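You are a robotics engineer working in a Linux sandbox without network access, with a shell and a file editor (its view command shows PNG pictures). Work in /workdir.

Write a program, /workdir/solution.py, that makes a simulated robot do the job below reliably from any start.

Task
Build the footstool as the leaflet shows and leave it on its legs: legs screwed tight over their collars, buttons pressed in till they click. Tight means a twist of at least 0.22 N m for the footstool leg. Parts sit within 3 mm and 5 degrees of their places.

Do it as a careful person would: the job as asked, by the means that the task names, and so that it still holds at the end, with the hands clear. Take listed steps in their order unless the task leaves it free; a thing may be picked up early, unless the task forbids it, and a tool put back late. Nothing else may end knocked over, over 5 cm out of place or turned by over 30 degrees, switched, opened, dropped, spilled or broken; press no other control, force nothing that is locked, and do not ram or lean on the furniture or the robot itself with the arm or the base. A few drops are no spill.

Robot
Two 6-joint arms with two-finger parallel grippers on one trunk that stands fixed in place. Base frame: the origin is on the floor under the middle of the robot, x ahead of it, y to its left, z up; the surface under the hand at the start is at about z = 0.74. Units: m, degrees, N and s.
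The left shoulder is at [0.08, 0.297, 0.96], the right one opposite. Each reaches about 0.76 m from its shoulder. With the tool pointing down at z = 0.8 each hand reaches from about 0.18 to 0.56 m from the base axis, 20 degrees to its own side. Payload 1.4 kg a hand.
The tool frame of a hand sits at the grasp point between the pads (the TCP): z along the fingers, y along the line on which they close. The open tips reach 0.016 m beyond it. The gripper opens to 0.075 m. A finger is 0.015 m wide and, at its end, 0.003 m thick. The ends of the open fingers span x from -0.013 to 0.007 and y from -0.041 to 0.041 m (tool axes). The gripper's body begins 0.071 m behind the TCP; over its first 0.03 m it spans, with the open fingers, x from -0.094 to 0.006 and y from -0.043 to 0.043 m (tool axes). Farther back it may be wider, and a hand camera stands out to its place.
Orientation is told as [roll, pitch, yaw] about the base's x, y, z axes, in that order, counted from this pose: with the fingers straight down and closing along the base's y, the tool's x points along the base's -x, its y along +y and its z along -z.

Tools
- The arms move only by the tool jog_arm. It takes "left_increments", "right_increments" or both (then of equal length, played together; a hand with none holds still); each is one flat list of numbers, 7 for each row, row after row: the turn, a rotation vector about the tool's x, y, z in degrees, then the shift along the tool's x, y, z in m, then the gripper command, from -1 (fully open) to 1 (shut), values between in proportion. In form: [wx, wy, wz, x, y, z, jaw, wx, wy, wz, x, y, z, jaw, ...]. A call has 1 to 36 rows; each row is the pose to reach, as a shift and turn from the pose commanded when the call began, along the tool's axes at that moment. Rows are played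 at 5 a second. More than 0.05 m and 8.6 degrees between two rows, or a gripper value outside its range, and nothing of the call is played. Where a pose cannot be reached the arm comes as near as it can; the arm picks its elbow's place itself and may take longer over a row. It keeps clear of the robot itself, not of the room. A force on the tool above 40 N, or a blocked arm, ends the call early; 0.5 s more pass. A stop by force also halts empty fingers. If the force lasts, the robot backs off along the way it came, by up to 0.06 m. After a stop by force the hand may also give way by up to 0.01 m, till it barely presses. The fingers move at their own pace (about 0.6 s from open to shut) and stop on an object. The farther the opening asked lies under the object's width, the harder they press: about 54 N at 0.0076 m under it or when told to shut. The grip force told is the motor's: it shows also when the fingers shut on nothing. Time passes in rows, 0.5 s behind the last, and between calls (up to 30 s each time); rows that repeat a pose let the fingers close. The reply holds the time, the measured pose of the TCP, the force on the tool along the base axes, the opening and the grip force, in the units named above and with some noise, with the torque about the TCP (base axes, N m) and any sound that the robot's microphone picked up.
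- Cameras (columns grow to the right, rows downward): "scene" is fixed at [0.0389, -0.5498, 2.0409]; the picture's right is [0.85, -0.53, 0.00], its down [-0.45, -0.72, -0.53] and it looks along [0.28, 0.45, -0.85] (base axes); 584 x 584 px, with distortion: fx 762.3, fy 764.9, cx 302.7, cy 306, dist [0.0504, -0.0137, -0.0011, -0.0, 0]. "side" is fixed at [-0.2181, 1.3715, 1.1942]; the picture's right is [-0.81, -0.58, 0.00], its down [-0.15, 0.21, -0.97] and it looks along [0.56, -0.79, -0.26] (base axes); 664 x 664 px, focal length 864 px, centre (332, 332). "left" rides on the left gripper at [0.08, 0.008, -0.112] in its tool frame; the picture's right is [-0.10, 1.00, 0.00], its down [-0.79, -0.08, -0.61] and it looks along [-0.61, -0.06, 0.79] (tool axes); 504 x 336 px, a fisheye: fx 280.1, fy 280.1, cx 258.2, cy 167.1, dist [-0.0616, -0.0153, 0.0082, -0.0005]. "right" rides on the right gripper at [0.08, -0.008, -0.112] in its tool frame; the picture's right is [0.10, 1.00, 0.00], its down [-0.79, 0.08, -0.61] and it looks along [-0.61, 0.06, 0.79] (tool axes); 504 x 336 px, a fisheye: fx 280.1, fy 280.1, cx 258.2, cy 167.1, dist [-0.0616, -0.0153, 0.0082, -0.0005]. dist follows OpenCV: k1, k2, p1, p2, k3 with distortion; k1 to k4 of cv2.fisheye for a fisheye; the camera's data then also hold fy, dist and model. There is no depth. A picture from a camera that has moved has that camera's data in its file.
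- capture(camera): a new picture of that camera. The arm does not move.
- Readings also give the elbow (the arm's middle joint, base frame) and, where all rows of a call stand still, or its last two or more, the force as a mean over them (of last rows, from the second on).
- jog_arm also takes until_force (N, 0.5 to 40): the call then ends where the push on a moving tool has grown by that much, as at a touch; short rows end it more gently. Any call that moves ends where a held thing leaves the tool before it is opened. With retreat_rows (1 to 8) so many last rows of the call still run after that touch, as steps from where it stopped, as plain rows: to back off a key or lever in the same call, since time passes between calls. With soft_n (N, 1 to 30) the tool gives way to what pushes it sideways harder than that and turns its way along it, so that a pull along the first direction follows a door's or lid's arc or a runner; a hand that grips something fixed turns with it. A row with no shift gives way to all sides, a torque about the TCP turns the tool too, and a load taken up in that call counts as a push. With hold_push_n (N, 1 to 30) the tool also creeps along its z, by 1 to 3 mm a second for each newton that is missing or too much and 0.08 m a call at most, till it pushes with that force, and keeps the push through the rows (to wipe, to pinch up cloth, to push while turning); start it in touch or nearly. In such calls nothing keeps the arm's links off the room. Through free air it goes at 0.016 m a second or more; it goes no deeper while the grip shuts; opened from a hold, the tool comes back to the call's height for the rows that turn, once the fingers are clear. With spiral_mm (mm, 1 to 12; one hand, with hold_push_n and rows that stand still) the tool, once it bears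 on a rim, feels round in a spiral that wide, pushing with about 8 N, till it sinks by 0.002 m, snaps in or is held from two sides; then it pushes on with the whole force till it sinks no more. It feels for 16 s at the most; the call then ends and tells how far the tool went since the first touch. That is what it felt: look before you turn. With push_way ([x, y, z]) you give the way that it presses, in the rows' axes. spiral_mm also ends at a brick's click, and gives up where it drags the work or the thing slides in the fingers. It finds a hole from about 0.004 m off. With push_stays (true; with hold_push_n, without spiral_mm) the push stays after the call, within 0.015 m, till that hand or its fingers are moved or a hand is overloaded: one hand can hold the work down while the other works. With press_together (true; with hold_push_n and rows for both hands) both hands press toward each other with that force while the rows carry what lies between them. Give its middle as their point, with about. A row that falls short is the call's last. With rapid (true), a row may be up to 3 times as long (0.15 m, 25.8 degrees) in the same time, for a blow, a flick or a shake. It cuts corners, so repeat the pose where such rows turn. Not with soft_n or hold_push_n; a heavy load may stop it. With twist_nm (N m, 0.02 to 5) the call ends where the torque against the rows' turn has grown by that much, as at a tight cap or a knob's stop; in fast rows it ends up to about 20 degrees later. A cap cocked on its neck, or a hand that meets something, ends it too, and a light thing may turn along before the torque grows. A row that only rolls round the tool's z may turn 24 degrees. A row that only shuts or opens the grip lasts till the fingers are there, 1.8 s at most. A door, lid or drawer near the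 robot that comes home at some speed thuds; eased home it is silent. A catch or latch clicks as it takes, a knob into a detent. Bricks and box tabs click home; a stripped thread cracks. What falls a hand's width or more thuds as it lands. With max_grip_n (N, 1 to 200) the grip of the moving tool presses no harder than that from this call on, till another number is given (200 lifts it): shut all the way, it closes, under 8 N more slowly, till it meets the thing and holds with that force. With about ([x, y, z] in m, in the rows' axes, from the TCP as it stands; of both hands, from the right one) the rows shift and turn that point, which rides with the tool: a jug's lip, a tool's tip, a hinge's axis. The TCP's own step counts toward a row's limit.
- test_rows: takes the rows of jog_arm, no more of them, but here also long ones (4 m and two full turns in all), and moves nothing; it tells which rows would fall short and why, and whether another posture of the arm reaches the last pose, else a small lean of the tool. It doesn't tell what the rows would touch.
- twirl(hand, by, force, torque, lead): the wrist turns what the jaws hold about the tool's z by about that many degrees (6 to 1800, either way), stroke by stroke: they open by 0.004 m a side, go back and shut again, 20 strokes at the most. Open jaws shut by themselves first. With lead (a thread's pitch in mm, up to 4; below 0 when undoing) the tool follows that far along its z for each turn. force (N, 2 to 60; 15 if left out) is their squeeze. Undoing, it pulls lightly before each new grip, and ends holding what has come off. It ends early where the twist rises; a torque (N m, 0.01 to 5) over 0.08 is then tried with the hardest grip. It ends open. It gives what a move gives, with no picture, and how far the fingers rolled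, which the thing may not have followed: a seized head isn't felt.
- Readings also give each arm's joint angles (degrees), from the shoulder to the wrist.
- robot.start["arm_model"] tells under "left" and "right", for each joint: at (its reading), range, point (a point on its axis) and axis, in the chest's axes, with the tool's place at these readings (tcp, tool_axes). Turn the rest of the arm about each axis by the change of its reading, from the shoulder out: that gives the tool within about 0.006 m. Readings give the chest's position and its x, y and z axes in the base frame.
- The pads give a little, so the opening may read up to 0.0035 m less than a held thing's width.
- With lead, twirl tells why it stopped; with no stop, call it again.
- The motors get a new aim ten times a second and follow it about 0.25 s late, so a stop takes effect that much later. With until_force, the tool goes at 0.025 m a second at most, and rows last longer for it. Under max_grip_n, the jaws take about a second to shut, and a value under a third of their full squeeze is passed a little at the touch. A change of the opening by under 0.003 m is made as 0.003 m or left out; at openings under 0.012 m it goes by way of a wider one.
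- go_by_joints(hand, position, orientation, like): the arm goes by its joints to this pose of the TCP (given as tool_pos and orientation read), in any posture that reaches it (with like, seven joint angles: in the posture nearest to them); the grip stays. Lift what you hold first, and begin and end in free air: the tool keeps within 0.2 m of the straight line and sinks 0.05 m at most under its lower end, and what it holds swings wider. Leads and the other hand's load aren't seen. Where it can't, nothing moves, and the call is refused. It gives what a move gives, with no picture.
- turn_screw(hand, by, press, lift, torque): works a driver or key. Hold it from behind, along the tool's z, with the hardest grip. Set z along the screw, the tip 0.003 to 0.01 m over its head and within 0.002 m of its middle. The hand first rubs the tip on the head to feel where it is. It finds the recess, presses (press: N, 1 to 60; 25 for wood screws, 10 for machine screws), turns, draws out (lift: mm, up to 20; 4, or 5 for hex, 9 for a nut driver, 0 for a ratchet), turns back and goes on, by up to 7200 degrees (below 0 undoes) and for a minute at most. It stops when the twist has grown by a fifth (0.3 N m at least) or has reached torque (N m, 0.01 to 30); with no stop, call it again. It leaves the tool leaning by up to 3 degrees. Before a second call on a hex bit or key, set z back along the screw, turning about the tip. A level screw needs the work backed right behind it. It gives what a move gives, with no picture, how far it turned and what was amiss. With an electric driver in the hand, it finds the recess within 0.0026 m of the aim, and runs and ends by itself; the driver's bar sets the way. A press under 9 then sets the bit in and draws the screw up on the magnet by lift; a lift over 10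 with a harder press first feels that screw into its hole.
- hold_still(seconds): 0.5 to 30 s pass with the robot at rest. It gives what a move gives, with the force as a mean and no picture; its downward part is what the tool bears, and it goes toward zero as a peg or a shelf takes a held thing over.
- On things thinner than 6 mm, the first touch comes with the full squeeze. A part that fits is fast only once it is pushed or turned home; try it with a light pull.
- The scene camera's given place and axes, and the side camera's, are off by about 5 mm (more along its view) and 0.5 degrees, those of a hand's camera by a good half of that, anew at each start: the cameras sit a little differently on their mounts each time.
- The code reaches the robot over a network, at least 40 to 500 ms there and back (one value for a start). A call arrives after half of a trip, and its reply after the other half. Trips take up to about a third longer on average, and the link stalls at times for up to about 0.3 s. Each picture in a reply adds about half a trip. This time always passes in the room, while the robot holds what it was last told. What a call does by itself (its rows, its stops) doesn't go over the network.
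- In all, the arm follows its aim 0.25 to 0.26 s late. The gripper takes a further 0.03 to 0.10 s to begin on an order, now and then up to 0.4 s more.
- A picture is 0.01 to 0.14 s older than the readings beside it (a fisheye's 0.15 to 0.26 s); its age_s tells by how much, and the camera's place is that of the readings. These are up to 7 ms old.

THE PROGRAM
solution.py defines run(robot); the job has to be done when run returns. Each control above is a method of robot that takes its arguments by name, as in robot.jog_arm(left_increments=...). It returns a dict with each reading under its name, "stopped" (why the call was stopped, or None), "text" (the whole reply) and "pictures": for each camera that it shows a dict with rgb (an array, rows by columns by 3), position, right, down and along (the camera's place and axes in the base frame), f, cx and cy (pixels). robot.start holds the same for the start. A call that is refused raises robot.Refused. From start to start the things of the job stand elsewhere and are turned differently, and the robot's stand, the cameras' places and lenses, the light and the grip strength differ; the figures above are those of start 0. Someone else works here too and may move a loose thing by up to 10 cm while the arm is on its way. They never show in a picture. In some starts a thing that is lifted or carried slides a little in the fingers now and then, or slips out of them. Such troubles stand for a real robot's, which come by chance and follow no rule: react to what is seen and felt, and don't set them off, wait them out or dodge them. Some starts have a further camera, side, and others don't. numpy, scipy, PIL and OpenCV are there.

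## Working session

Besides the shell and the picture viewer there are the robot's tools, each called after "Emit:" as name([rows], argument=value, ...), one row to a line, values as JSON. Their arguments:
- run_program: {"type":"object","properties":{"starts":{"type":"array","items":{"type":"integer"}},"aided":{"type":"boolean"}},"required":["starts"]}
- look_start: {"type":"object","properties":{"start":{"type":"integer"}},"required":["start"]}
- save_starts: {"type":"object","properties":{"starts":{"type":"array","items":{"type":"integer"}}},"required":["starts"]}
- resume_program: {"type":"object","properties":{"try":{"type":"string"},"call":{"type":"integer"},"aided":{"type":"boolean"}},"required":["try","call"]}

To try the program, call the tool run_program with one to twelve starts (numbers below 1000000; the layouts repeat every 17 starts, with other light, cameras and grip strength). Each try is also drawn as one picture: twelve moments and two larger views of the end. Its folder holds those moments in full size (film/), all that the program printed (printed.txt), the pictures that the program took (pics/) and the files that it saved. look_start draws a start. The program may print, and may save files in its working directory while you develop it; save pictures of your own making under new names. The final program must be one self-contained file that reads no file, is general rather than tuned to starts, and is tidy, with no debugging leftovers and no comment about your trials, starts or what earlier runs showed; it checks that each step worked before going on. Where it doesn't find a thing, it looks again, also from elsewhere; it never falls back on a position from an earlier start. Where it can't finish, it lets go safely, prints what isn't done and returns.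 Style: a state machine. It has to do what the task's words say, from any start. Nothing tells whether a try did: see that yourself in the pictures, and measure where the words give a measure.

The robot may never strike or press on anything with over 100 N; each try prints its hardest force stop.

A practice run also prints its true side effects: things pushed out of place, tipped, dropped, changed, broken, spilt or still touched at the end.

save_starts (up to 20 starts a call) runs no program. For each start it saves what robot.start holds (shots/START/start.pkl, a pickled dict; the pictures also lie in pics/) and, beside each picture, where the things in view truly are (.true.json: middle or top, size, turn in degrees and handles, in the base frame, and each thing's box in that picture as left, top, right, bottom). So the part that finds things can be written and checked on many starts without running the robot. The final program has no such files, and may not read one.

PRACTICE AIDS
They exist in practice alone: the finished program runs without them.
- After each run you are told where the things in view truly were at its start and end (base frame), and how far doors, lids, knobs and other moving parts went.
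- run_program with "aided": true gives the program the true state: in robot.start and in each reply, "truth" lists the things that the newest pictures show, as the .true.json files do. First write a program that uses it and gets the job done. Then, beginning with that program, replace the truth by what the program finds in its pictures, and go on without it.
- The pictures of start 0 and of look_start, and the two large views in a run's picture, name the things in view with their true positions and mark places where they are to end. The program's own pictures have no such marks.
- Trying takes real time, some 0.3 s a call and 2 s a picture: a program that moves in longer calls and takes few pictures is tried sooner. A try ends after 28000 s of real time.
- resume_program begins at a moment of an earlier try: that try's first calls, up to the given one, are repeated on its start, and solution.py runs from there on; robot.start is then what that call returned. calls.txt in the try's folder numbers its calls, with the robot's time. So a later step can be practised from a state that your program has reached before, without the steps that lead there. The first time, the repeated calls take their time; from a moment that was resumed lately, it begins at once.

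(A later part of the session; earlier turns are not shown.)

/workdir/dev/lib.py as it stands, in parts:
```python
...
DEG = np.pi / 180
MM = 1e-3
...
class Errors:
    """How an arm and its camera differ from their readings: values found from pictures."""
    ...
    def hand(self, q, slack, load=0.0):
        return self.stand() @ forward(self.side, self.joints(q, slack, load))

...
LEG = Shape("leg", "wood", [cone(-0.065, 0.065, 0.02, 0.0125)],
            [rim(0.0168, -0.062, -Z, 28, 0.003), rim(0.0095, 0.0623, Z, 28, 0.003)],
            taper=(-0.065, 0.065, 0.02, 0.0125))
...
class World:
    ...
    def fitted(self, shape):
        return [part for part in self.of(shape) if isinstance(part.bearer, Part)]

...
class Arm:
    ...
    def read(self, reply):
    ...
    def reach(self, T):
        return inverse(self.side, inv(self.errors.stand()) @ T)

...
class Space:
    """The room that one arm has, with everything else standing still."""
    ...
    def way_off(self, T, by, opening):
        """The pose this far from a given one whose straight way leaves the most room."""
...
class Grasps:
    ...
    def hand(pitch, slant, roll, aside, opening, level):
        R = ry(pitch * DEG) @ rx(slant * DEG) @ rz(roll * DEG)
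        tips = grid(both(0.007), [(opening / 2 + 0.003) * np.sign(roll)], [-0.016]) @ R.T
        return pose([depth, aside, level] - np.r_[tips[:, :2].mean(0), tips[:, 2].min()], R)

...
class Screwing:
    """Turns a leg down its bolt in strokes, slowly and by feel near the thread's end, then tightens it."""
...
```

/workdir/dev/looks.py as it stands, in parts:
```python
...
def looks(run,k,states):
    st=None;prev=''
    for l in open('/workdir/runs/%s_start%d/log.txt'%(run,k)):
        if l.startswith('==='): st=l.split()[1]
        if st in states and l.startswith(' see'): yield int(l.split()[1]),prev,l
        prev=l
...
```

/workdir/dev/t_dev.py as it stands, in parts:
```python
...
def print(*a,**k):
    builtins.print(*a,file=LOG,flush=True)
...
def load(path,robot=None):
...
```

```bash
cd /workdir/runs; for k in 87 92 93 94 95; do echo == $k; n=$(grep -n "fingers missed the leg" 040_start$k/log.txt | head -1 | cut -d: -f1); sed -n "$((n-22)),$((n+2))p" 040_start$k/log.txt | cut -c1-210; done
```

```text
== 87
  nudge [0.29 0.43 1.54]
  feel [1.78 1.82 5.14] [2.2 3.1 7.6] 
  feel [2.42 2.19 6.53] [3.8 5.7 1.8] 
  feel [2.1  2.81 6.66] [2.8 5.2 2.5] 
  feel [2.2  3.04 6.74] [3.7 5.7 2.1] 
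  feel [2.27 3.45 7.42] [3.4 5.7 2. ] 
  feel [2.21 3.72 7.7 ] [ 2.8  4.4 -0.2] 
  feel [3.24 3.53 8.11] [2.9 5.4 0. ] 
 see 726 r [-0.15  0.25 -0.33] leg:0.97/1
in hand [ -4.25  -0.52 -10.99] lean 1.3 [ 0.63 -2.16 15.69] 
  nudge [-0.25  2.31 -0.21]
  nudge [ 0.13  1.56 -0.24]
  nudge [-0.86 -0.89 -0.74]
  nudge [ 1.16  1.04 -0.2 ]
  nudge [ 0.76  0.65 -0.41]
  feel [-1.87 -3.08 -2.08] [-0.4  0.   3.6] 
lowered [-0.87 -1.77  4.2  -0.9   1.04  0.19] [-0.7 -1.6  0.5] 
 see 738 r [ 0.1  -0.42 -0.09] 
released [ 0.18 -0.07  0.21 -0.5   0.23  0.05] 
=== legs call 739 t 1293 cpu 35
screw left -18.0 80.0 -119.99999999999999
 see 743 l [ 0.09  0.31 -0.16] !col:0.55/-1
legs: the fingers missed the leg at [0.332, 0.196, 0.842]
=== legs call 750 t 1318 cpu 36
screw left -18.0 80.0 -119.99999999999999
== 92
  nudge [-0.43 -0.75  0.08]
  nudge [0.46 0.14 0.73]
  feel [0.21 1.44 6.46] [-0.2  0.2  4.9] 
  feel [0.3  1.24 5.67] [1.4 2.9 2.9] 
  feel [0.03 1.39 6.07] [0.6 3.9 2.7] 
  feel [1.14 1.08 6.53] [ 2.9  4.  -0.3] 
  feel [-0.4   2.12  6.76] [3.1 3.8 1.4] 
  feel [0.2  1.94 6.49] [0.9 3.1 2.9] 
  feel [0.78 1.27 6.64] [0.5 3.6 2.2] 
 see 658 r [ 0.04 -0.74 -0.76] leg:1.00/1
in hand [-1.2   0.26 -9.89] lean 0.5 [-0.29 -2.21 15.03] 
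  nudge [-0.04  1.53  0.47]
  nudge [0.05 0.83 0.36]
  nudge [-0.49 -0.23 -0.  ]
  nudge [-0.2  -0.37  0.02]
  feel [-0.88 -1.16 -0.54] [ 0.2 -0.3  3.4] 
lowered [-1.   -1.18  5.19 -0.12  0.02  0.  ] [-0.7  0.3  6.4] 
 see 668 r [ 1.07 -0.54  0.21] 
released [-0.04 -0.91  0.11 -0.44  0.22  0.2 ] 
=== legs call 669 t 1053 cpu 35
screw left -18.0 70.0 -130.0
 see 674 l [ 0.2   0.44 -0.02] !col:0.25/-1 !col:0.50/-1
legs: the fingers missed the leg at [0.324, 0.125, 0.842]
=== legs call 680 t 1075 cpu 36
screw left -18.0 70.0 -135.0
== 93
 see 699 r [-0.65  0.87 -0.62] 
  nudge [ -3.83   1.62 -29.92]
  nudge [ -0.8    0.41 -28.62]
grasp miss [-1.67  0.6  -0.64]
grip 0.0318 26.9
grip 0.0315 57.7
lifted [ 1.46  0.26 32.62  0.04  0.24  0.07] [ 0.5 -0.7 -1.2] 0.0315 0.0315
 see 707 r [ 0.25 -0.52  0.11] leg:1.00/1
seen [ 1.74 -0.5  33.83  0.43  1.39  0.02]
 see 710 r [0.33 0.17 0.36] leg:0.94/2
 see 713 r [-0.26  0.03 -0.17] leg:0.87/0
in hand [ -2.12  -0.41 -10.07] lean 0.3 [-0.47 -1.52 14.2 ] 
  nudge [0.53 1.62 1.3 ]
  nudge [-0.37 -0.4   1.01]
  nudge [-0.24 -0.19  1.12]
  feel [-1.15 -0.71 -1.01] [ 0.8 -0.2  3.8] 
lowered [-0.91 -0.59  4.92 -0.08  0.21 -0.17] [ 0.6 -1.6  4.1] 
 see 722 r [ 0.49 -0.5  -0.22] 
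released [-0.82 -0.04 -0.06 -0.21  0.32 -0.09] 
=== legs call 723 t 1148 cpu 40
screw left -18.0 55.0 -145.0
 see 727 l [ 0.32  1.37 -0.5 ] !col:0.25/-1
legs: the fingers missed the leg at [0.317, 0.058, 0.842]
=== legs call 734 t 1171 cpu 40
screw left -18.0 55.0 -145.0
== 94
=== legs call 501 t 879 cpu 27
fetch leg at [0.468, -0.176, 0.806] right cost 0.5 pitch 28 False
 see 505 r [-0.95 -0.27 -1.36] !col:0.35/-1
  nudge [ -0.29  -0.36 -25.87]
grasp miss [ 0.73 -0.41 -0.05]
grip 0.0315 26.2
grip 0.0314 52.4
lifted [ 1.17  0.8  39.33 -0.19 -0.25 -0.11] [-0.1 -0.7 -3. ] 0.0314 0.0314
 see 513 r [ 0.63 -0.36  0.26] leg:0.97/1
seen [ 0.84  0.37 39.49 -0.82  0.24 -0.28]
 see 516 r [-0.28 -1.28 -0.13] leg:0.91/1
 see 519 r [-0.03  0.38  0.37] leg:0.94/1
in hand [ -0.86   0.19 -11.94] lean 0.3 [-0.56  0.58 16.01] 
  nudge [ 0.38 -0.47 -0.51]
  nudge [-0.16  0.28 -0.33]
  feel [ 0.1  -0.88 -0.85] [0.2 0.6 1.7] 
lowered [-0.24 -0.61  5.17 -0.15 -0.33  0.24] [-0.6  0.2  4.3] 
 see 527 r [ 0.03  0.16 -0.18] !col:0.53/-1
released [-0.11  0.12  0.26 -0.17  0.11 -0.05] 
=== legs call 528 t 920 cpu 28
screw left -18.0 70.0 -135.0
 see 532 l [-0.14  2.03  0.56] !col:0.19/-1
legs: the fingers missed the leg at [0.316, 0.117, 0.842]
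=== legs call 539 t 945 cpu 29
screw left -18.0 70.0 -135.0
== 95
grasp miss [-1.62  0.11 -0.34]
grip 0.0316 28.8
grip 0.0313 57.1
lifted [ 2.7   0.8  34.77  0.08 -0.49  0.07] [-0.3  0.3 -3.2] 0.0313 0.0313
 see 418 r [0.23 0.03 0.34] leg:1.00/0
seen [ 2.71  0.72 35.45  0.29 -0.06 -0.  ]
 see 421 r [ 0.33 -0.02 -0.02] leg:0.97/0
 see 425 r [ 0.59 -0.4  -0.04] leg:0.88/0
in hand [ -2.53  -0.22 -10.44] lean 0.3 [-0.69  0.21 14.95] 
  nudge [ 0.56 -0.15  0.54]
  nudge [-0.87 -0.91 -0.18]
  nudge [-0.48 -1.17 -0.02]
  nudge [-0.57 -1.14 -0.18]
  nudge [-0.88 -0.8  -0.16]
  feel [-1.56 -1.37  4.73] [0.8 0.5 3.5] 
  feel [-0.36 -0.32 -1.69] [-6.5 -6.2 -1.9] 
lowered [ 0.91  0.29  4.44 -0.96  0.68 -0.27] [-3.4 -3.4 -0.4] 
 see 438 r [ 0.14 -0.39 -0.24] 
released [ 0.64  0.58 -0.07 -0.24  0.14  0.16] 
=== legs call 439 t 861 cpu 37
screw left -10.0 85.0 -125.00000000000001
 see 443 l [-0.04  0.76 -0.35] 
legs: the fingers missed the leg at [0.477, 0.134, 0.843]
=== legs call 450 t 888 cpu 38
screw left -10.0 85.0 -125.00000000000001
```

```bash
cd /workdir/dev; cat looks.py | head -60; ls ../runs/040_start95/ | grep state | tr '\n' ' '; sed -n 440,452p ../runs/040_start95/calls.txt | cut -c1-260; grep -n "def huddled" -A14 src/*.py; grep -n "def rise" -A14 src/*.py; grep -n "def travel" -A26 src/*.py
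```

```text
exec(open('/workdir/dev/jobs.py').read())
def looks(run,k,states):
    st=None;prev=''
    for l in open('/workdir/runs/%s_start%d/log.txt'%(run,k)):
        if l.startswith('==='): st=l.split()[1]
        if st in states and l.startswith(' see'): yield int(l.split()[1]),prev,l
        prev=l
def look_job(run,k,n): return revive('/workdir/runs/%s_start%d/look%03d.pkl'%(run,k,n))
state_112_233.0.pkl state_113_235.1.pkl state_144_287.4.pkl state_171_330.7.pkl state_1_1.2.pkl state_200_380.9.pkl state_258_491.3.pkl state_259_492.7.pkl state_286_547.4.pkl state_287_549.4.pkl state_288_550.8.pkl state_289_553.0.pkl state_359_688.0.pkl state_406_803.5.pkl state_439_860.7.pkl state_450_888.4.pkl state_463_915.3.pkl state_476_942.0.pkl state_485_957.1.pkl state_527_1136.9.pkl state_55_124.2.pkl state_59_133.3.pkl state_654_1512.6.pkl state_729_1832.8.pkl state_776_1911.8.pkl state_86_184.6.pkl 440 867.4 s jog_arm
441 871.9 s jog_arm
442 873.3 s hold_still
443 873.7 s capture
444 876.4 s jog_arm
445 879.1 s jog_arm
446 880.8 s jog_arm
447 882.5 s jog_arm
448 884.2 s jog_arm
449 887.0 s jog_arm
450 888.4 s hold_still
451 889.5 s jog_arm
452 890.6 s jog_arm
src/55_scout.py:32:def huddled(arm, T, opening):
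src/55_scout.py-33-    """A cost for hand poses that the robot, going by its readings, takes to be too near its own body."""
src/55_scout.py-34-    middles, radii = arm_balls(arm, np.nan_to_num(arm.reach(T)) - arm.errors.values[Errors.ZERO], opening)
src/55_scout.py-35-    room = room_around(middles, radii, [(PLATFORM, arm.errors.stand())])
src/55_scout.py-36-    return 2 * ramp(room, 0.028, 0.018) + 8 * ramp(room, 0.018, 0.004)
src/55_scout.py-37-
src/55_scout.py-38-
src/55_scout.py-39-class Scout:
src/55_scout.py-40-    """Moves the hands about and keeps the world up to date with what their cameras show."""
src/55_scout.py-41-
src/55_scout.py-42-    def __init__(self, robot):
src/55_scout.py-43-        self.arms = [Arm(robot, side) for side in LOOKOUTS]
src/55_scout.py-44-        self.world = World(self.arms)
src/55_scout.py-45-        self.dice = np.random.default_rng(0)
src/55_scout.py-46-        self.last_known, self.homes, self.shoved = [], {}, Counter()
src/55_scout.py:108:    def rise(self, arm, by):
src/55_scout.py-109-        arm.glide(Space(self.world, arm).way_off(arm.pose, by, arm.opening))
src/55_scout.py-110-
src/55_scout.py-111-    def vantage(self, point, distance, earlier=(), slant=0.0):
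src/55_scout.py-112-        """A hand and a free pose from which its camera sees a point, unlike the earlier poses."""
src/55_scout.py-113-        R = np.vstack([ALL_ROUND @ ry(pitch * DEG) for pitch in (10, -10, -30, -45, -60, -75)])
src/55_scout.py-114-        T = np.vstack([pose(point + (distance + more) * R[:, :, 2], R) for more in (0, 0.05, 0.1, 0.16)])
src/55_scout.py-115-        costs = 1.5 * (lean(T) - slant) ** 2 + 10 * norm(T[:, :3, 3] - point) + 0.2 * self.dice.random(len(T))
src/55_scout.py-116-        for other in earlier:
src/55_scout.py-117-            costs += 2 * ramp(norm((T - other) @ [-0.08, 0, 0.112, 1]), 0.16, 0)
src/55_scout.py-118-        options = []
src/55_scout.py-119-        for arm in (arm for arm in self.arms if not arm.held):
src/55_scout.py-120-            postures = arm.reach(T)
src/55_scout.py-121-            space = Space(self.world, arm, alone=not any(a.held for a in self.arms))
src/55_scout.py-122-            free = space.room(postures, OPEN) > 0.03
src/55_scout.py:101:    def travel(self, arm, T, opening=None, **options):
src/55_scout.py-102-        """Take a hand to a pose by a free way; the other arm, if idle, gets out of the way first."""
src/55_scout.py-103-        for other in self.arms:
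src/55_scout.py-104-            if other is not arm and not other.held:
src/55_scout.py-105-                self.park(other)
src/55_scout.py-106-        self.go(arm, arm.reach(T), opening, **options)
src/55_scout.py-107-
src/55_scout.py-108-    def rise(self, arm, by):
src/55_scout.py-109-        arm.glide(Space(self.world, arm).way_off(arm.pose, by, arm.opening))
src/55_scout.py-110-
src/55_scout.py-111-    def vantage(self, point, distance, earlier=(), slant=0.0):
src/55_scout.py-112-        """A hand and a free pose from which its camera sees a point, unlike the earlier poses."""
src/55_scout.py-113-        R = np.vstack([ALL_ROUND @ ry(pitch * DEG) for pitch in (10, -10, -30, -45, -60, -75)])
src/55_scout.py-114-        T = np.vstack([pose(point + (distance + more) * R[:, :, 2], R) for more in (0, 0.05, 0.1, 0.16)])
src/55_scout.py-115-        costs = 1.5 * (lean(T) - slant) ** 2 + 10 * norm(T[:, :3, 3] - point) + 0.2 * self.dice.random(len(T))
src/55_scout.py-116-        for other in earlier:
src/55_scout.py-117-            costs += 2 * ramp(norm((T - other) @ [-0.08, 0, 0.112, 1]), 0.16, 0)
src/55_scout.py-118-        options = []
src/55_scout.py-119-        for arm in (arm for arm in self.arms if not arm.held):
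src/55_scout.py-120-            postures = arm.reach(T)
src/55_scout.py-121-            space = Space(self.world, arm, alone=not any(a.held for a in self.arms))
src/55_scout.py-122-            free = space.room(postures, OPEN) > 0.03
src/55_scout.py-123-            total = np.where(free, costs + stiff(arm, T) + 0.25 * norm(postures - arm.posture), np.inf)
src/55_scout.py-124-            options.append((total.min(), arm, T[total.argmin()]))
src/55_scout.py-125-        cost, arm, T = min(options, key=lambda option: option[0])
src/55_scout.py-126-        if not np.isfinite(cost):
src/55_scout.py-127-            raise Trouble(f"no hand can look at {np.round(point, 2)}")
```

```bash
cd /workdir/dev; sed -n 262,362p src/60_handle.py; cat src/90_job.py
```

```text
        for spot in islice(self.free_spots(part, [arm], size=part.shape.radius), 0, 12, 3):
            standing = self.holds(part, spot, "put")
            moves.append(self.link(part, start, standing)._replace(stop=spot))
            for lie in (lie for lie in LIES if lie.shape is part.shape and 0 < lie.tilt < 100):
                for stop in shifted(grasps.turns[::4] @ lie.poses[0], [*spot[:2, 3], TABLE]):
                    move = self.link(part, start, self.holds(part, stop, "put", start))
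                    if np.isfinite(move.cost):
                        onward = self.link(part, self.holds(part, stop, among=standing), standing).cost
                        moves.append(move._replace(cost=move.cost + min(onward + 2, 10 + 4 * lean(stop)), stop=stop))
        move = cheapest(moves)
        return move._replace(cost=move.cost + 4)

    def fetch(self, parts, goal):
        """Get one of these parts into a hand that can take it to the goal. Gives that arm."""
        for _ in range(6):
            parts = sorted(parts, key=lambda part: norm(part.place - goal[:3, 3]) + 0.2 * part.mishaps)
            move = Move(np.inf)
            for part in parts:
                move = cheapest([move, self.plan(part, goal)])
                if move.cost < 7:
                    break
            if move.cost > 7 and (self.make_room(move.part or parts[0]) or self.shove(move.part or parts[0])):
                continue
            if not np.isfinite(move.cost):
                break
            print("fetch", move.part, move.arm.side, "cost %.1f" % move.cost, "pitch %.0f" % (lean(move.grasp.open) / DEG), move.stop is not None and move.stop[:3, 3])  # DEV
            self.pick(move)
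            if move.stop is None:
                return move.arm
            self.put_down(move.arm, move.stop)
            parts = [move.part]
        self.lose(parts[0])
        raise Trouble(f"no hand can bring the {parts[0]} to its place")

    def shift(self, move):
        print("shift", move.part, move.arm.side, "cost %.1f" % move.cost, "pitch %.0f" % (lean(move.grasp.open) / DEG), move.stop[:3, 3], "%.0f" % (heading(move.stop) / DEG))  # DEV
        self.pick(move)
        self.put_down(move.arm, move.stop)

    def make_room(self, part):
        """Move a loose neighbour away if it badly hinders the best grasp of a part. Tells whether it did."""
        small = [other for other in self.world.parts
                 if other is not part and other.bearer is None and other.shape.radius < 0.1]
        free = self.holds(part, part.pose, but=small)
        if not least(free) + 2.5 < least(self.holds(part, part.pose)) + part.mishaps:
            return False
        move = self.link(part, free, free)
        middles, radii = arm_balls(move.arm, move.arm.reach(part.pose @ move.grasp.open)[None], OPEN)
        rooms = {other: room_around(middles, radii, [(other.shape, other.pose)])[0] for other in small}
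        shunned = [obstacle(prism(middles[0, :-LINK_COUNT], 0, 1))]
        return any(self.put_aside(other, shunned) or self.shove(other)
                   for other in sorted(small, key=rooms.get) if rooms[other] < 0.015)

    def put_aside(self, part, shunned):
        """Move a part to a free spot outside the shunned bodies. Tells whether that could be done."""
        start = self.holds(part, part.pose)
        arm = min(self.arms, key=lambda arm: start[arm].min())
        move = next(self.relays(part, start, self.free_spots(part, [arm], shunned), start), None)
        if move:
            self.shift(move)
        return bool(move)

    def onward(self, part, T, end):
        """What the best grasp costs to take a part from this pose, given what each costs where it is to go."""
        start = self.holds(part, T, among=end)
        return least({arm: start[arm].min(1) + end[arm].min(1) for arm in self.arms})

    def shove(self, part, goal=None):
        """Shove a part that no hand can take well to where one can. Tells whether that was called for."""
        end = dict.fromkeys(self.arms, np.zeros((1, 1))) if goal is None else self.fits(part, goal)
        as_it_is = self.onward(part, part.pose, end) - self.shoved[part.shape] / 2
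        if as_it_is < {SLAT: 12, PAD: 8}.get(part.shape, np.inf):
            return False
        shoving = Shoving(self, part)
        shove = shoving.best(end, 60)
        if shove.cost < as_it_is - 1:
            self.shoved[part.shape] += 1
            shoving.run(shove)
        return shove.cost < as_it_is - 1

    def pick(self, move):
        """Look at the part from close by, go to it, shut the fingers on it and lift it."""
        world, arm, part, grasps = self.world, move.arm, move.part, GRASPS[move.part.shape]
        low = part.place[2] < TABLE + 0.1
        bearing = 5 * MM * low if part.shape is PAD else 1.5 * MM * min(part.mishaps, 3)
        part.mishaps += 1
        hands = grasps.placed(move.grasp, part.pose)
        self.travel(arm, shifted(hands.entry, 0.012 * (1 - hands.back[2]) * Z), grasps.opening)
        self.make_sure(arm, part)
        self.close_in(arm, part.pose @ move.grasp.open, max(grasps.lift - 0.022, 0.016) * hands.back, bearing)
        if part.shape is BUTTON:
            self.take_fine_aim(move)
        arm.move, arm.heard, before = move, [], part.pose
        if low or part.shape is not PAD:
            self.homes[part.shape] = before
        if part.shape is PAD:
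            self.scoop(move, hands.back)
        for squeeze in (grasps.squeeze, 200)[:1 + (part.shape in (LEG, BUTTON))]:
            arm.grip(0, max_grip_n=squeeze)
            print("grip", arm.opening, arm.reply[arm.side + "_grip_force"])  # DEV
            if abs(arm.opening + 1.5 * MM - move.width) > 4.5 * MM:


# ---------------------------------------------------------------- the job

STATES = ("survey", "clear_bench", "collars", "draw_near", "legs", "turn_over", "slats", "pad", "buttons")
LEAFLET = {"collars": "putting the collars on", "legs": "screwing the legs on", "turn_over": "standing the stool up",
           "slats": "laying the slats in", "pad": "fitting the pad", "buttons": "pressing the buttons in"}


class Job(Handler):
    """The state machine. Each state does one step, checks it, and names the state that comes next."""

    PATIENCE, STEPS = 8, 150

    def run(self, state="survey"):
        for _ in range(self.STEPS):
            if state == "done" or self.setbacks > self.PATIENCE:
                break
            checkpoint(self, state)  # DEV
            try:
                if self.setbacks:
                    self.recover()
                if state != "survey":
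                    self.take_stock()
                state, self.setbacks = getattr(self, "state_" + state)(), 0
            except self.troubles as trouble:
                print(f"{state}: {trouble}")
                isinstance(trouble, Trouble) or print(traceback.format_exc())  # DEV
                self.setbacks += 1
        self.stand_back()
        self.report(state)

    def stand_back(self):
        """Put down whatever is still held and take the hands clear."""
        for self.setbacks in (1, self.PATIENCE):
            with suppress(*self.troubles):
                self.recover()
        for arm in self.arms * 2:
            with suppress(*self.troubles):
                self.park(arm)

    def report(self, state):
        silent = sum(not button.fast for button in self.world.fitted(BUTTON))
        if state != "done":
            print("Not done:", ", ".join(LEAFLET[name] for name in STATES[STATES.index(state):] if name in LEAFLET))
        elif silent:
            print(f"Not done: {silent} of the buttons did not click.")
        else:
            print("The footstool is built.")

    @property
    def frame(self):
        return self.loose(next(shape for shape in (FRAME, STOOL, FOOTSTOOL) if self.world.kit[shape]))[0]

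    def loose(self, shape):
        """The parts of a shape that are still to be fitted; they are searched for if none is known."""
        if all(part.bearer for part in self.world.of(shape)):
            self.search(shape)
        parts = [part for part in self.world.of(shape) if part.bearer is None]
        if not parts:
            raise Trouble(f"no further {shape.name} is to be seen")
        return parts

    def next_seat(self, shape, bearer):
        """The farthest seat for this shape that is still empty."""
        return max(self.world.open_seats(shape), default=None,
                   key=lambda seat: min(norm((bearer.pose @ seat)[:3, 3] - root) for root in ROOT.values()))

    def recover(self):
        """Empty the hands and draw them off."""
        for arm in self.arms:
            for way in (self.put_back, self.put_back, self.let_go_here):
                try:
                    if self.still_holds(arm):
                        arm.held.mishaps += 1
                        way(arm)
                except self.troubles as trouble:
                    print(f"recover: {trouble}")
            if Space(self.world, arm).room(arm.posture[None], arm.opening)[0] < 0.015:
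                arm.follow([arm.posture], burden=np.zeros(3), free=False, rest=0)
                arm.grip(max(arm.jaw, arm.opening + 0.01))
                self.rise(arm, 0.05)

    def still_holds(self, arm):
        if arm.held:
            arm.grip(0)
        if arm.held and arm.opening < 0.012:
            part, arm.held, arm.burden = arm.held, None, np.zeros(3)
            self.lose(part)
        return bool(arm.held)

    def put_back(self, arm):
        """Put the held part down on a free spot, or else about where it was taken from."""
        part, home = arm.held, self.homes[arm.held.shape]
        with suppress(Trouble):
            if Space(self.world, arm).room(arm.posture[None], arm.opening)[0] < 0.02:
                self.rise(arm, 0.02)
        if part.shape.radius < 0.1:
            lies = {BUTTON: [*TOPPLED.poses, *UPTURNED.poses], LEG: FALLEN.poses[::4], SLAT: FLAT.poses[::4]}.get(part.shape, [])
            stops = list(islice(self.free_spots(part, [arm]), 20 * (part.shape is not BUTTON)))
            for spot in islice(self.free_spots(part, [arm], size=part.shape.radius), 12):
                stops += [shifted(T, [*spot[:2, 3], TABLE]) for T in lies]
        else:
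            stops = [moved(home, self.dice.normal(0, by, 6) * [1, 1, 0, 0, 0, 8]) for by in np.linspace(0, 0.04, 40)]
            skins = np.array([carry(T, part.shape.skin) for T in stops])
            stops = np.array(stops)[room_around(skins, np.zeros(1), Space(self.world, arm).bodies) > 4 * MM]
        self.put_down(arm, next((T for T in stops if self.can_put(arm, T)), home))

    def can_put(self, arm, T):
        try:
            self.best_turn(arm, T, "put")
        except Trouble:
            return False
        return True

    def let_go_here(self, arm):
        """Lower the held part till it rests on whatever is below it, and open the fingers little by little."""
        part, height = arm.held, np.inf
        with suppress(Trouble):
            while arm.pose[2, 3] < height - 4 * MM:
                height = arm.pose[2, 3]
                self.lower(arm, 0.012)
            self.bear(arm, np.zeros(3))
        arm.held, arm.burden = None, np.zeros(3)
        self.lose(part)
        for opening in np.linspace(arm.opening, GRASPS[part.shape].opening, 4)[1:]:
            arm.grip(opening)
        arm.glide(arm.pose @ pose(0.05 * Z), 0.006, free=False, partly=True)

    def take_stock(self):
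        """Find again whatever has not been where it was expected."""
        for part in [part for part in self.world.parts if part.misses > 1 and (part.bearer is None or part.shape is BUTTON)]:
            self.lose(part)
        if self.last_known:
            self.search(*KIT)

    def state_survey(self):
        self.survey()
        self.loose(FRAME)
        return "clear_bench"

    def state_clear_bench(self):
        """Make room round the frame: the slats wait on the pad, the buttons farther off."""
        world, frame, pad = self.world, self.frame, self.loose(PAD)[0]
        bench = [obstacle(cone(-1, 1, 0.24, 0.24, frame.place))]
        if self.setbacks > self.PATIENCE // 2:
            return "collars"
        for button in world.of(BUTTON):
            on_collar = any(norm((button.place - collar.place)[:2]) < 0.036 for collar in world.of(COLLAR))
            if (on_collar or norm(button.place - frame.place) < 0.24) and self.put_aside(button, bench):
                return "clear_bench"
        for slat in world.of(SLAT):
            near = norm(slat.place - frame.place) < 0.24
            if slat.place[2] < pad.place[2] and (self.shove(slat) or self.lay_on(pad, slat) or near and self.put_aside(slat, bench)):
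                return "clear_bench"
        return "collars"

    def lay_on(self, pad, slat):
        """Lay a slat on the pad, well away from the frame. Tells whether that could be done."""
        start, moves = self.holds(slat, slat.pose), []
        lengthwise = pose(grid([-0.05, 0, 0.05], [-0.075, 0, 0.075], [0.028]), rz(np.pi / 2))
        for stop in pad.pose @ np.vstack([lengthwise, pose(grid(np.linspace(-0.1, 0.1, 6), [0], [0.028]))]):
            if room_around(carry(stop, SLAT.skin)[None], np.zeros(1), self.world.bodies(pad, slat))[0] > 0.03:
                move = self.link(slat, start, self.holds(slat, stop, "put", start))
                crowding = 5 * ramp(norm(stop[:3, 3] - self.frame.place), 0.38, 0.2)
                moves.append(move._replace(cost=move.cost + crowding, stop=stop))
        move = cheapest(moves)
        if np.isfinite(move.cost):
            self.shift(move)
        return np.isfinite(move.cost)

    def state_collars(self):
        frame = self.frame
        seat = self.next_seat(COLLAR, frame)
        if seat is None:
            return "draw_near"
        arm = self.fetch(self.loose(COLLAR), frame.pose @ seat)
        self.insert(arm, frame, seat, 0.0195)
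        return "collars"

    def state_draw_near(self):
        move = Siting(self, self.frame).for_screwing()
        if move:
            self.shift(move)
        return "clear_bench" if move else "legs"

    def state_legs(self):
        frame = self.frame
        for leg in self.world.fitted(LEG):
            if not leg.fast:
                Screwing(self, leg).run()
                return "legs"
        seat = self.next_seat(LEG, frame)
        if seat is None:
            self.world.unite(frame, STOOL)
            return "turn_over"
        legs = self.loose(LEG)
        fallen = [leg for leg in legs if lean(leg.pose) > 20 * DEG and self.setbacks < 3]
        arm = self.fetch(fallen or legs, frame.pose @ seat)
        self.insert(arm, frame, seat, 0.012, 4.5 * MM)
        return "legs"

    def state_turn_over(self):
        stool = self.frame
        siting, upright = Siting(self, stool), lean(stool.pose) < 3 * DEG
        move = siting.on_its_legs(self.loose(PAD)[0])
        if (move or upright) and self.clear_site(move.stop if move else stool.pose):
            return "turn_over"
        if upright and not move:
            print("rest", siting.rest_of_job(self.frame.pose), np.diff(siting.detail, prepend=0))  # DEV
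            return "slats"
        if not move or self.setbacks == 3 and not upright:
            move = siting.on_its_side() or move or siting.turned_about()
        if move:
            self.shift(move)
        elif not self.make_room(stool):
            raise Trouble("there is no room to turn the stool over")
        return "turn_over"

    def clear_site(self, T):
        """Move away a button that the pad would overhang, were the stool to stand here. Tells whether it did."""
        site, around = (prism(carry(T, PAD.corners + by * np.sign(PAD.corners)), 0, 2) for by in (0.05, 0.08))
        return self.setbacks < 4 and any(self.put_aside(button, [obstacle(around)])
                                         for button in self.world.of(BUTTON) if site.distance(button.place) < 0)

    def state_slats(self):
        stool = self.frame
        seat = self.next_seat(SLAT, stool)
        if seat is None:
            return "pad"
        arm = self.fetch(self.loose(SLAT), stool.pose @ seat)
        self.insert(arm, stool, seat, 0.012)
        return "slats"

    def state_pad(self):
        stool, pad = self.frame, self.loose(PAD)[0]
        goal = stool.pose @ SEATS[PAD][0]
        if is_seated(pad, stool):
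            self.world.put(pad, stool, pose([*pad.place[:2], goal[2, 3]], rz(heading(pad.pose))), SEATED)
            self.world.unite(pad, FOOTSTOOL)
            return "buttons"
        if self.shove(pad, goal):
            return "pad"
        move = Siting(self, pad).for_fitting(goal)
        if not move and self.plan(pad, goal).cost == np.inf:
            move = Siting(self, stool).on_its_legs(pad, anyhow=True)
        if move:
            self.shift(move)
        else:
            Padding(self, self.fetch([pad], goal), stool).run()
        return "pad"

    def state_buttons(self):
        stool = self.frame
        for button in self.world.fitted(BUTTON):
            if not button.fast and button.presses < 3:
                self.thumb(button)
                return "buttons"
        seat = self.next_seat(BUTTON, stool)
        if seat is None:
            return "done"
        arm = self.fetch(self.loose(BUTTON), stool.pose @ seat)
        button = arm.held
        self.insert(arm, stool, seat, 0.011)
        button.fast = arm.clicked()
        return "buttons"

    def thumb(self, button):
        """Press a button that stands in its hole home with the shut fingertips."""
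        R = np.vstack([ALL_ROUND @ ry(pitch * DEG) for pitch in PITCHES])
        hands = pose(button.place + 0.011 * Z - R @ NIP, R)
        costs = {arm: stiff(arm, shifted(hands, 0.03 * Z)) + stiff(arm, hands) + lean(hands) for arm in self.arms}
        arm = min(self.arms, key=lambda arm: costs[arm].min())
        hand = inv(button.pose) @ hands[costs[arm].argmin()]
        self.travel(arm, shifted(button.pose @ hand, 0.03 * Z), 0.0)
        self.world.doubt(button.bearer, SETTLED)
        self.make_sure(arm, button)
        arm.glide(shifted(button.pose @ hand, 5 * MM * Z))
        arm.nudge(NIP, button.place, MM)
        arm.heard, button.presses = [], button.presses + 1
        self.lower(arm, 7 * MM)
        self.press(arm, NIP - 0.007 * Z, (10, 16, 22, 27))
        button.fast = arm.clicked()
        self.rise(arm, 0.03)


def run(robot):
    Job(robot).run()
```

```bash
cd /workdir/dev; cat > /tmp/s1.py <<'E'
exec(open('/workdir/dev/looks.py').read())
import glob
for k,n in ((95,439),(87,739),(92,669),(93,723),(94,528),(87,750),(94,539)):
    job,state=load(glob.glob('/workdir/runs/040_start%d/state_%d_*'%(k,n))[0])
    leg=[l for l in job.world.fitted(LEG) if not l.fast][0]
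    s=Screwing(job,leg); mid=(s.first+s.last)/2
    T=s.hand(mid); sp=Space(job.world,s.arm)
    W=sp.way_off(T,0.045,s.OPENING)
    print(k,n,s.arm.side,round(s.pitch/DEG),round(s.first/DEG),round(s.last/DEG),'way',np.round((W-T)[:3,3]/MM),'in hand axes',np.round((W-T)[:3,3]@T[:3,:3]/MM), 'jaw',s.arm.jaw, s.arm.opening)
    print('   first',np.round(s.arm.reach(s.hand(s.first))/DEG),' mid',np.round(s.arm.reach(T)/DEG), 'zero',np.round(s.arm.errors.values[Errors.ZERO]/DEG,1))
E
python /tmp/s1.py; for k in 87 94 95; do n=$(grep -n "fingers missed the leg" ../runs/040_start$k/log.txt | head -1 | cut -d: -f1); sed -n "$((n+1)),$((n+7))p" ../runs/040_start$k/log.txt | cut -c1-200; done; grep -c "fingers missed the leg" ../runs/0{2,3}*/log.txt | grep -v ":0"; cat m.py | head -30
```

```text
95 439 left -10 85 -125 way [ 0. 43. 13.] in hand axes [-12.  41.  15.] jaw 0.044 0.0442
   first [-20.  43. -24. -16.   9. 106.]  mid [-22.  43. -24. -28.   0.   2.] zero [ 0.3  0.1  0.5 -0.7 -1.2  0.4]
87 739 left -18 80 -120 way [ 0. 43. 13.] in hand axes [-10.  41.  17.] jaw 0.044 0.0443
   first [-22.  13.  21. -29.  18. 103.]  mid [-20.   4.  32. -53.   0.   0.] zero [-0.6  0.   0.3 -3.4  1.7  1.5]
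92 669 left -18 70 -130 way [ 0. 43. 13.] in hand axes [-17.  37.  19.] jaw 0.044 0.0445
   first [-33.  18.  14. -27.  17. 104.]  mid [-31.   9.  26. -53.   0.   1.] zero [-0.3 -0.1  0.1 -4.2  2.3 -0.4]
93 723 left -18 55 -145 way [ 0. 43. 13.] in hand axes [-25.  30.  22.] jaw 0.044 0.0444
   first [-47.  17.  13. -26.  17. 103.]  mid [-45.   9.  25. -51.  -1.   1.] zero [-0.3  0.6 -0.3  6.9  2.2  0.8]
94 528 left -18 70 -135 way [ 0. 43. 13.] in hand axes [-18.  36.  19.] jaw 0.044 0.0445
   first [-38.  16.  18. -27.  17. 108.]  mid [-36.   6.  30. -53.   1.   3.] zero [-0.2  0.1  0.4 -0.4  1.5  3.2]
87 750 left -18 80 -120 way [ 0.  0. 45.] in hand axes [14.  0. 43.] jaw 0 0.0
   first [-22.  13.  21. -29.  18. 103.]  mid [-20.   4.  32. -53.   0.   0.] zero [-0.6  0.   0.3 -3.3  1.7  1.5]
94 539 left -18 70 -135 way [ 0.  0. 45.] in hand axes [14.  0. 43.] jaw 0 0.0
   first [-38.  15.  18. -27.  17. 108.]  mid [-36.   6.  30. -53.   1.   3.] zero [-0.2  0.1  0.4 -0.4  1.5  3.2]
=== legs call 750 t 1318 cpu 36
screw left -18.0 80.0 -119.99999999999999
 see 756 l [-0.06  0.3   0.1 ] !leg:0.11/-1 leg:0.85/30 !col:0.37/-1 !col:0.55/-1 !col:0.26/-1
stroke 200 twist 0.04 [ 0.82 -0.94 -0.29] [0.12 0.47 0.45] [-3.1  0.3 -0.3] 0.0273
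stroke 400 twist 0.05 [ 0.4  -0.89 -0.18] [0.04 0.37 0.66] [-3.4 -0.2  0.6] 0.0267
stroke 600 twist 0.05 [-0.84 -0.31  0.84] [0.48 0.62 1.1 ] [-2.1  0.4  0.6] 0.0273
stroke 800 twist 0.07 [ 0.42 -0.42 -0.97] [-0.21  0.32  0.14] [-3.   0.5  0.4] 0.0273
=== legs call 539 t 945 cpu 29
screw left -18.0 70.0 -135.0
 see 545 l [-0.69 -0.03  0.02] fra:0.94/36 leg:0.96/36 !leg:0.15/-1 !leg:0.87/61 !col:0.55/-1 !col:0.47/-1 !col:0.19/-1
stroke 204 twist 0.07 [-0.93  1.88  0.59] [ 0.47 -1.56  1.21] [-3.5  1.3 -0.1] 0.0276
stroke 408 twist 0.10 [-0.34 -0.32 -1.83] [ 1.42  0.16 -1.51] [-2.5  0.7  0.6] 0.0268
stroke 613 twist 0.07 [ 0.45 -0.09  0.97] [ 1.07 -1.08  1.52] [-2.7  0.5 -0.5] 0.027
stroke 817 twist 0.11 [-0.69 -0.29 -0.87] [ 1.18 -0.25 -0.05] [-2.5  2.  -0.8] 0.0272
=== legs call 450 t 888 cpu 38
screw left -10.0 85.0 -125.00000000000001
 see 456 l [-0.31 -0.26  0.31] !leg:0.44/-1 !col:0.14/-1
legs: the fingers missed the leg at [0.502, 0.149, 0.843]
=== legs call 463 t 915 cpu 38
screw left -10.0 80.0 -115.0
 see 469 l [-0.25  0.37 -0.22] fra:0.79/52 !leg:0.11/-1 !col:0.41/-1
../runs/020_start4/log.txt:2
../runs/026_start2/log.txt:1
../runs/026_start5/log.txt:9
../runs/026_start8/log.txt:1
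../runs/034_start41/log.txt:4
../runs/034_start45/log.txt:1
../runs/034_start59/log.txt:1
../runs/035_start69/log.txt:1
../runs/035_start84/log.txt:1
import os,sys,cv2,numpy as np
# m.py RUN cols scale start:call ...
cols=int(sys.argv[2]); z=float(sys.argv[3]); ims=[]
for s in sys.argv[4:]:
    k,n=map(int,s.split(':')); n=next(m for m in range(n,n+99) if os.path.exists('/workdir/runs/%s_start%d/o%03d.jpg'%(sys.argv[1],k,m))); s='%d:%d'%(k,n); i=cv2.imread('/workdir/runs/%s_start%d/o%03d.jpg'%(sys.argv[1],k,n))
    i=cv2.resize(i,None,fx=z,fy=z,interpolation=cv2.INTER_AREA); cv2.putText(i,s,(4,18),0,.6,(0,255,255),2); ims.append(i)
while len(ims)%cols: ims.append(ims[0]*0)
cv2.imwrite('/workdir/view/a.png',np.vstack([np.hstack(ims[i:i+cols]) for i in range(0,len(ims),cols)]))
```

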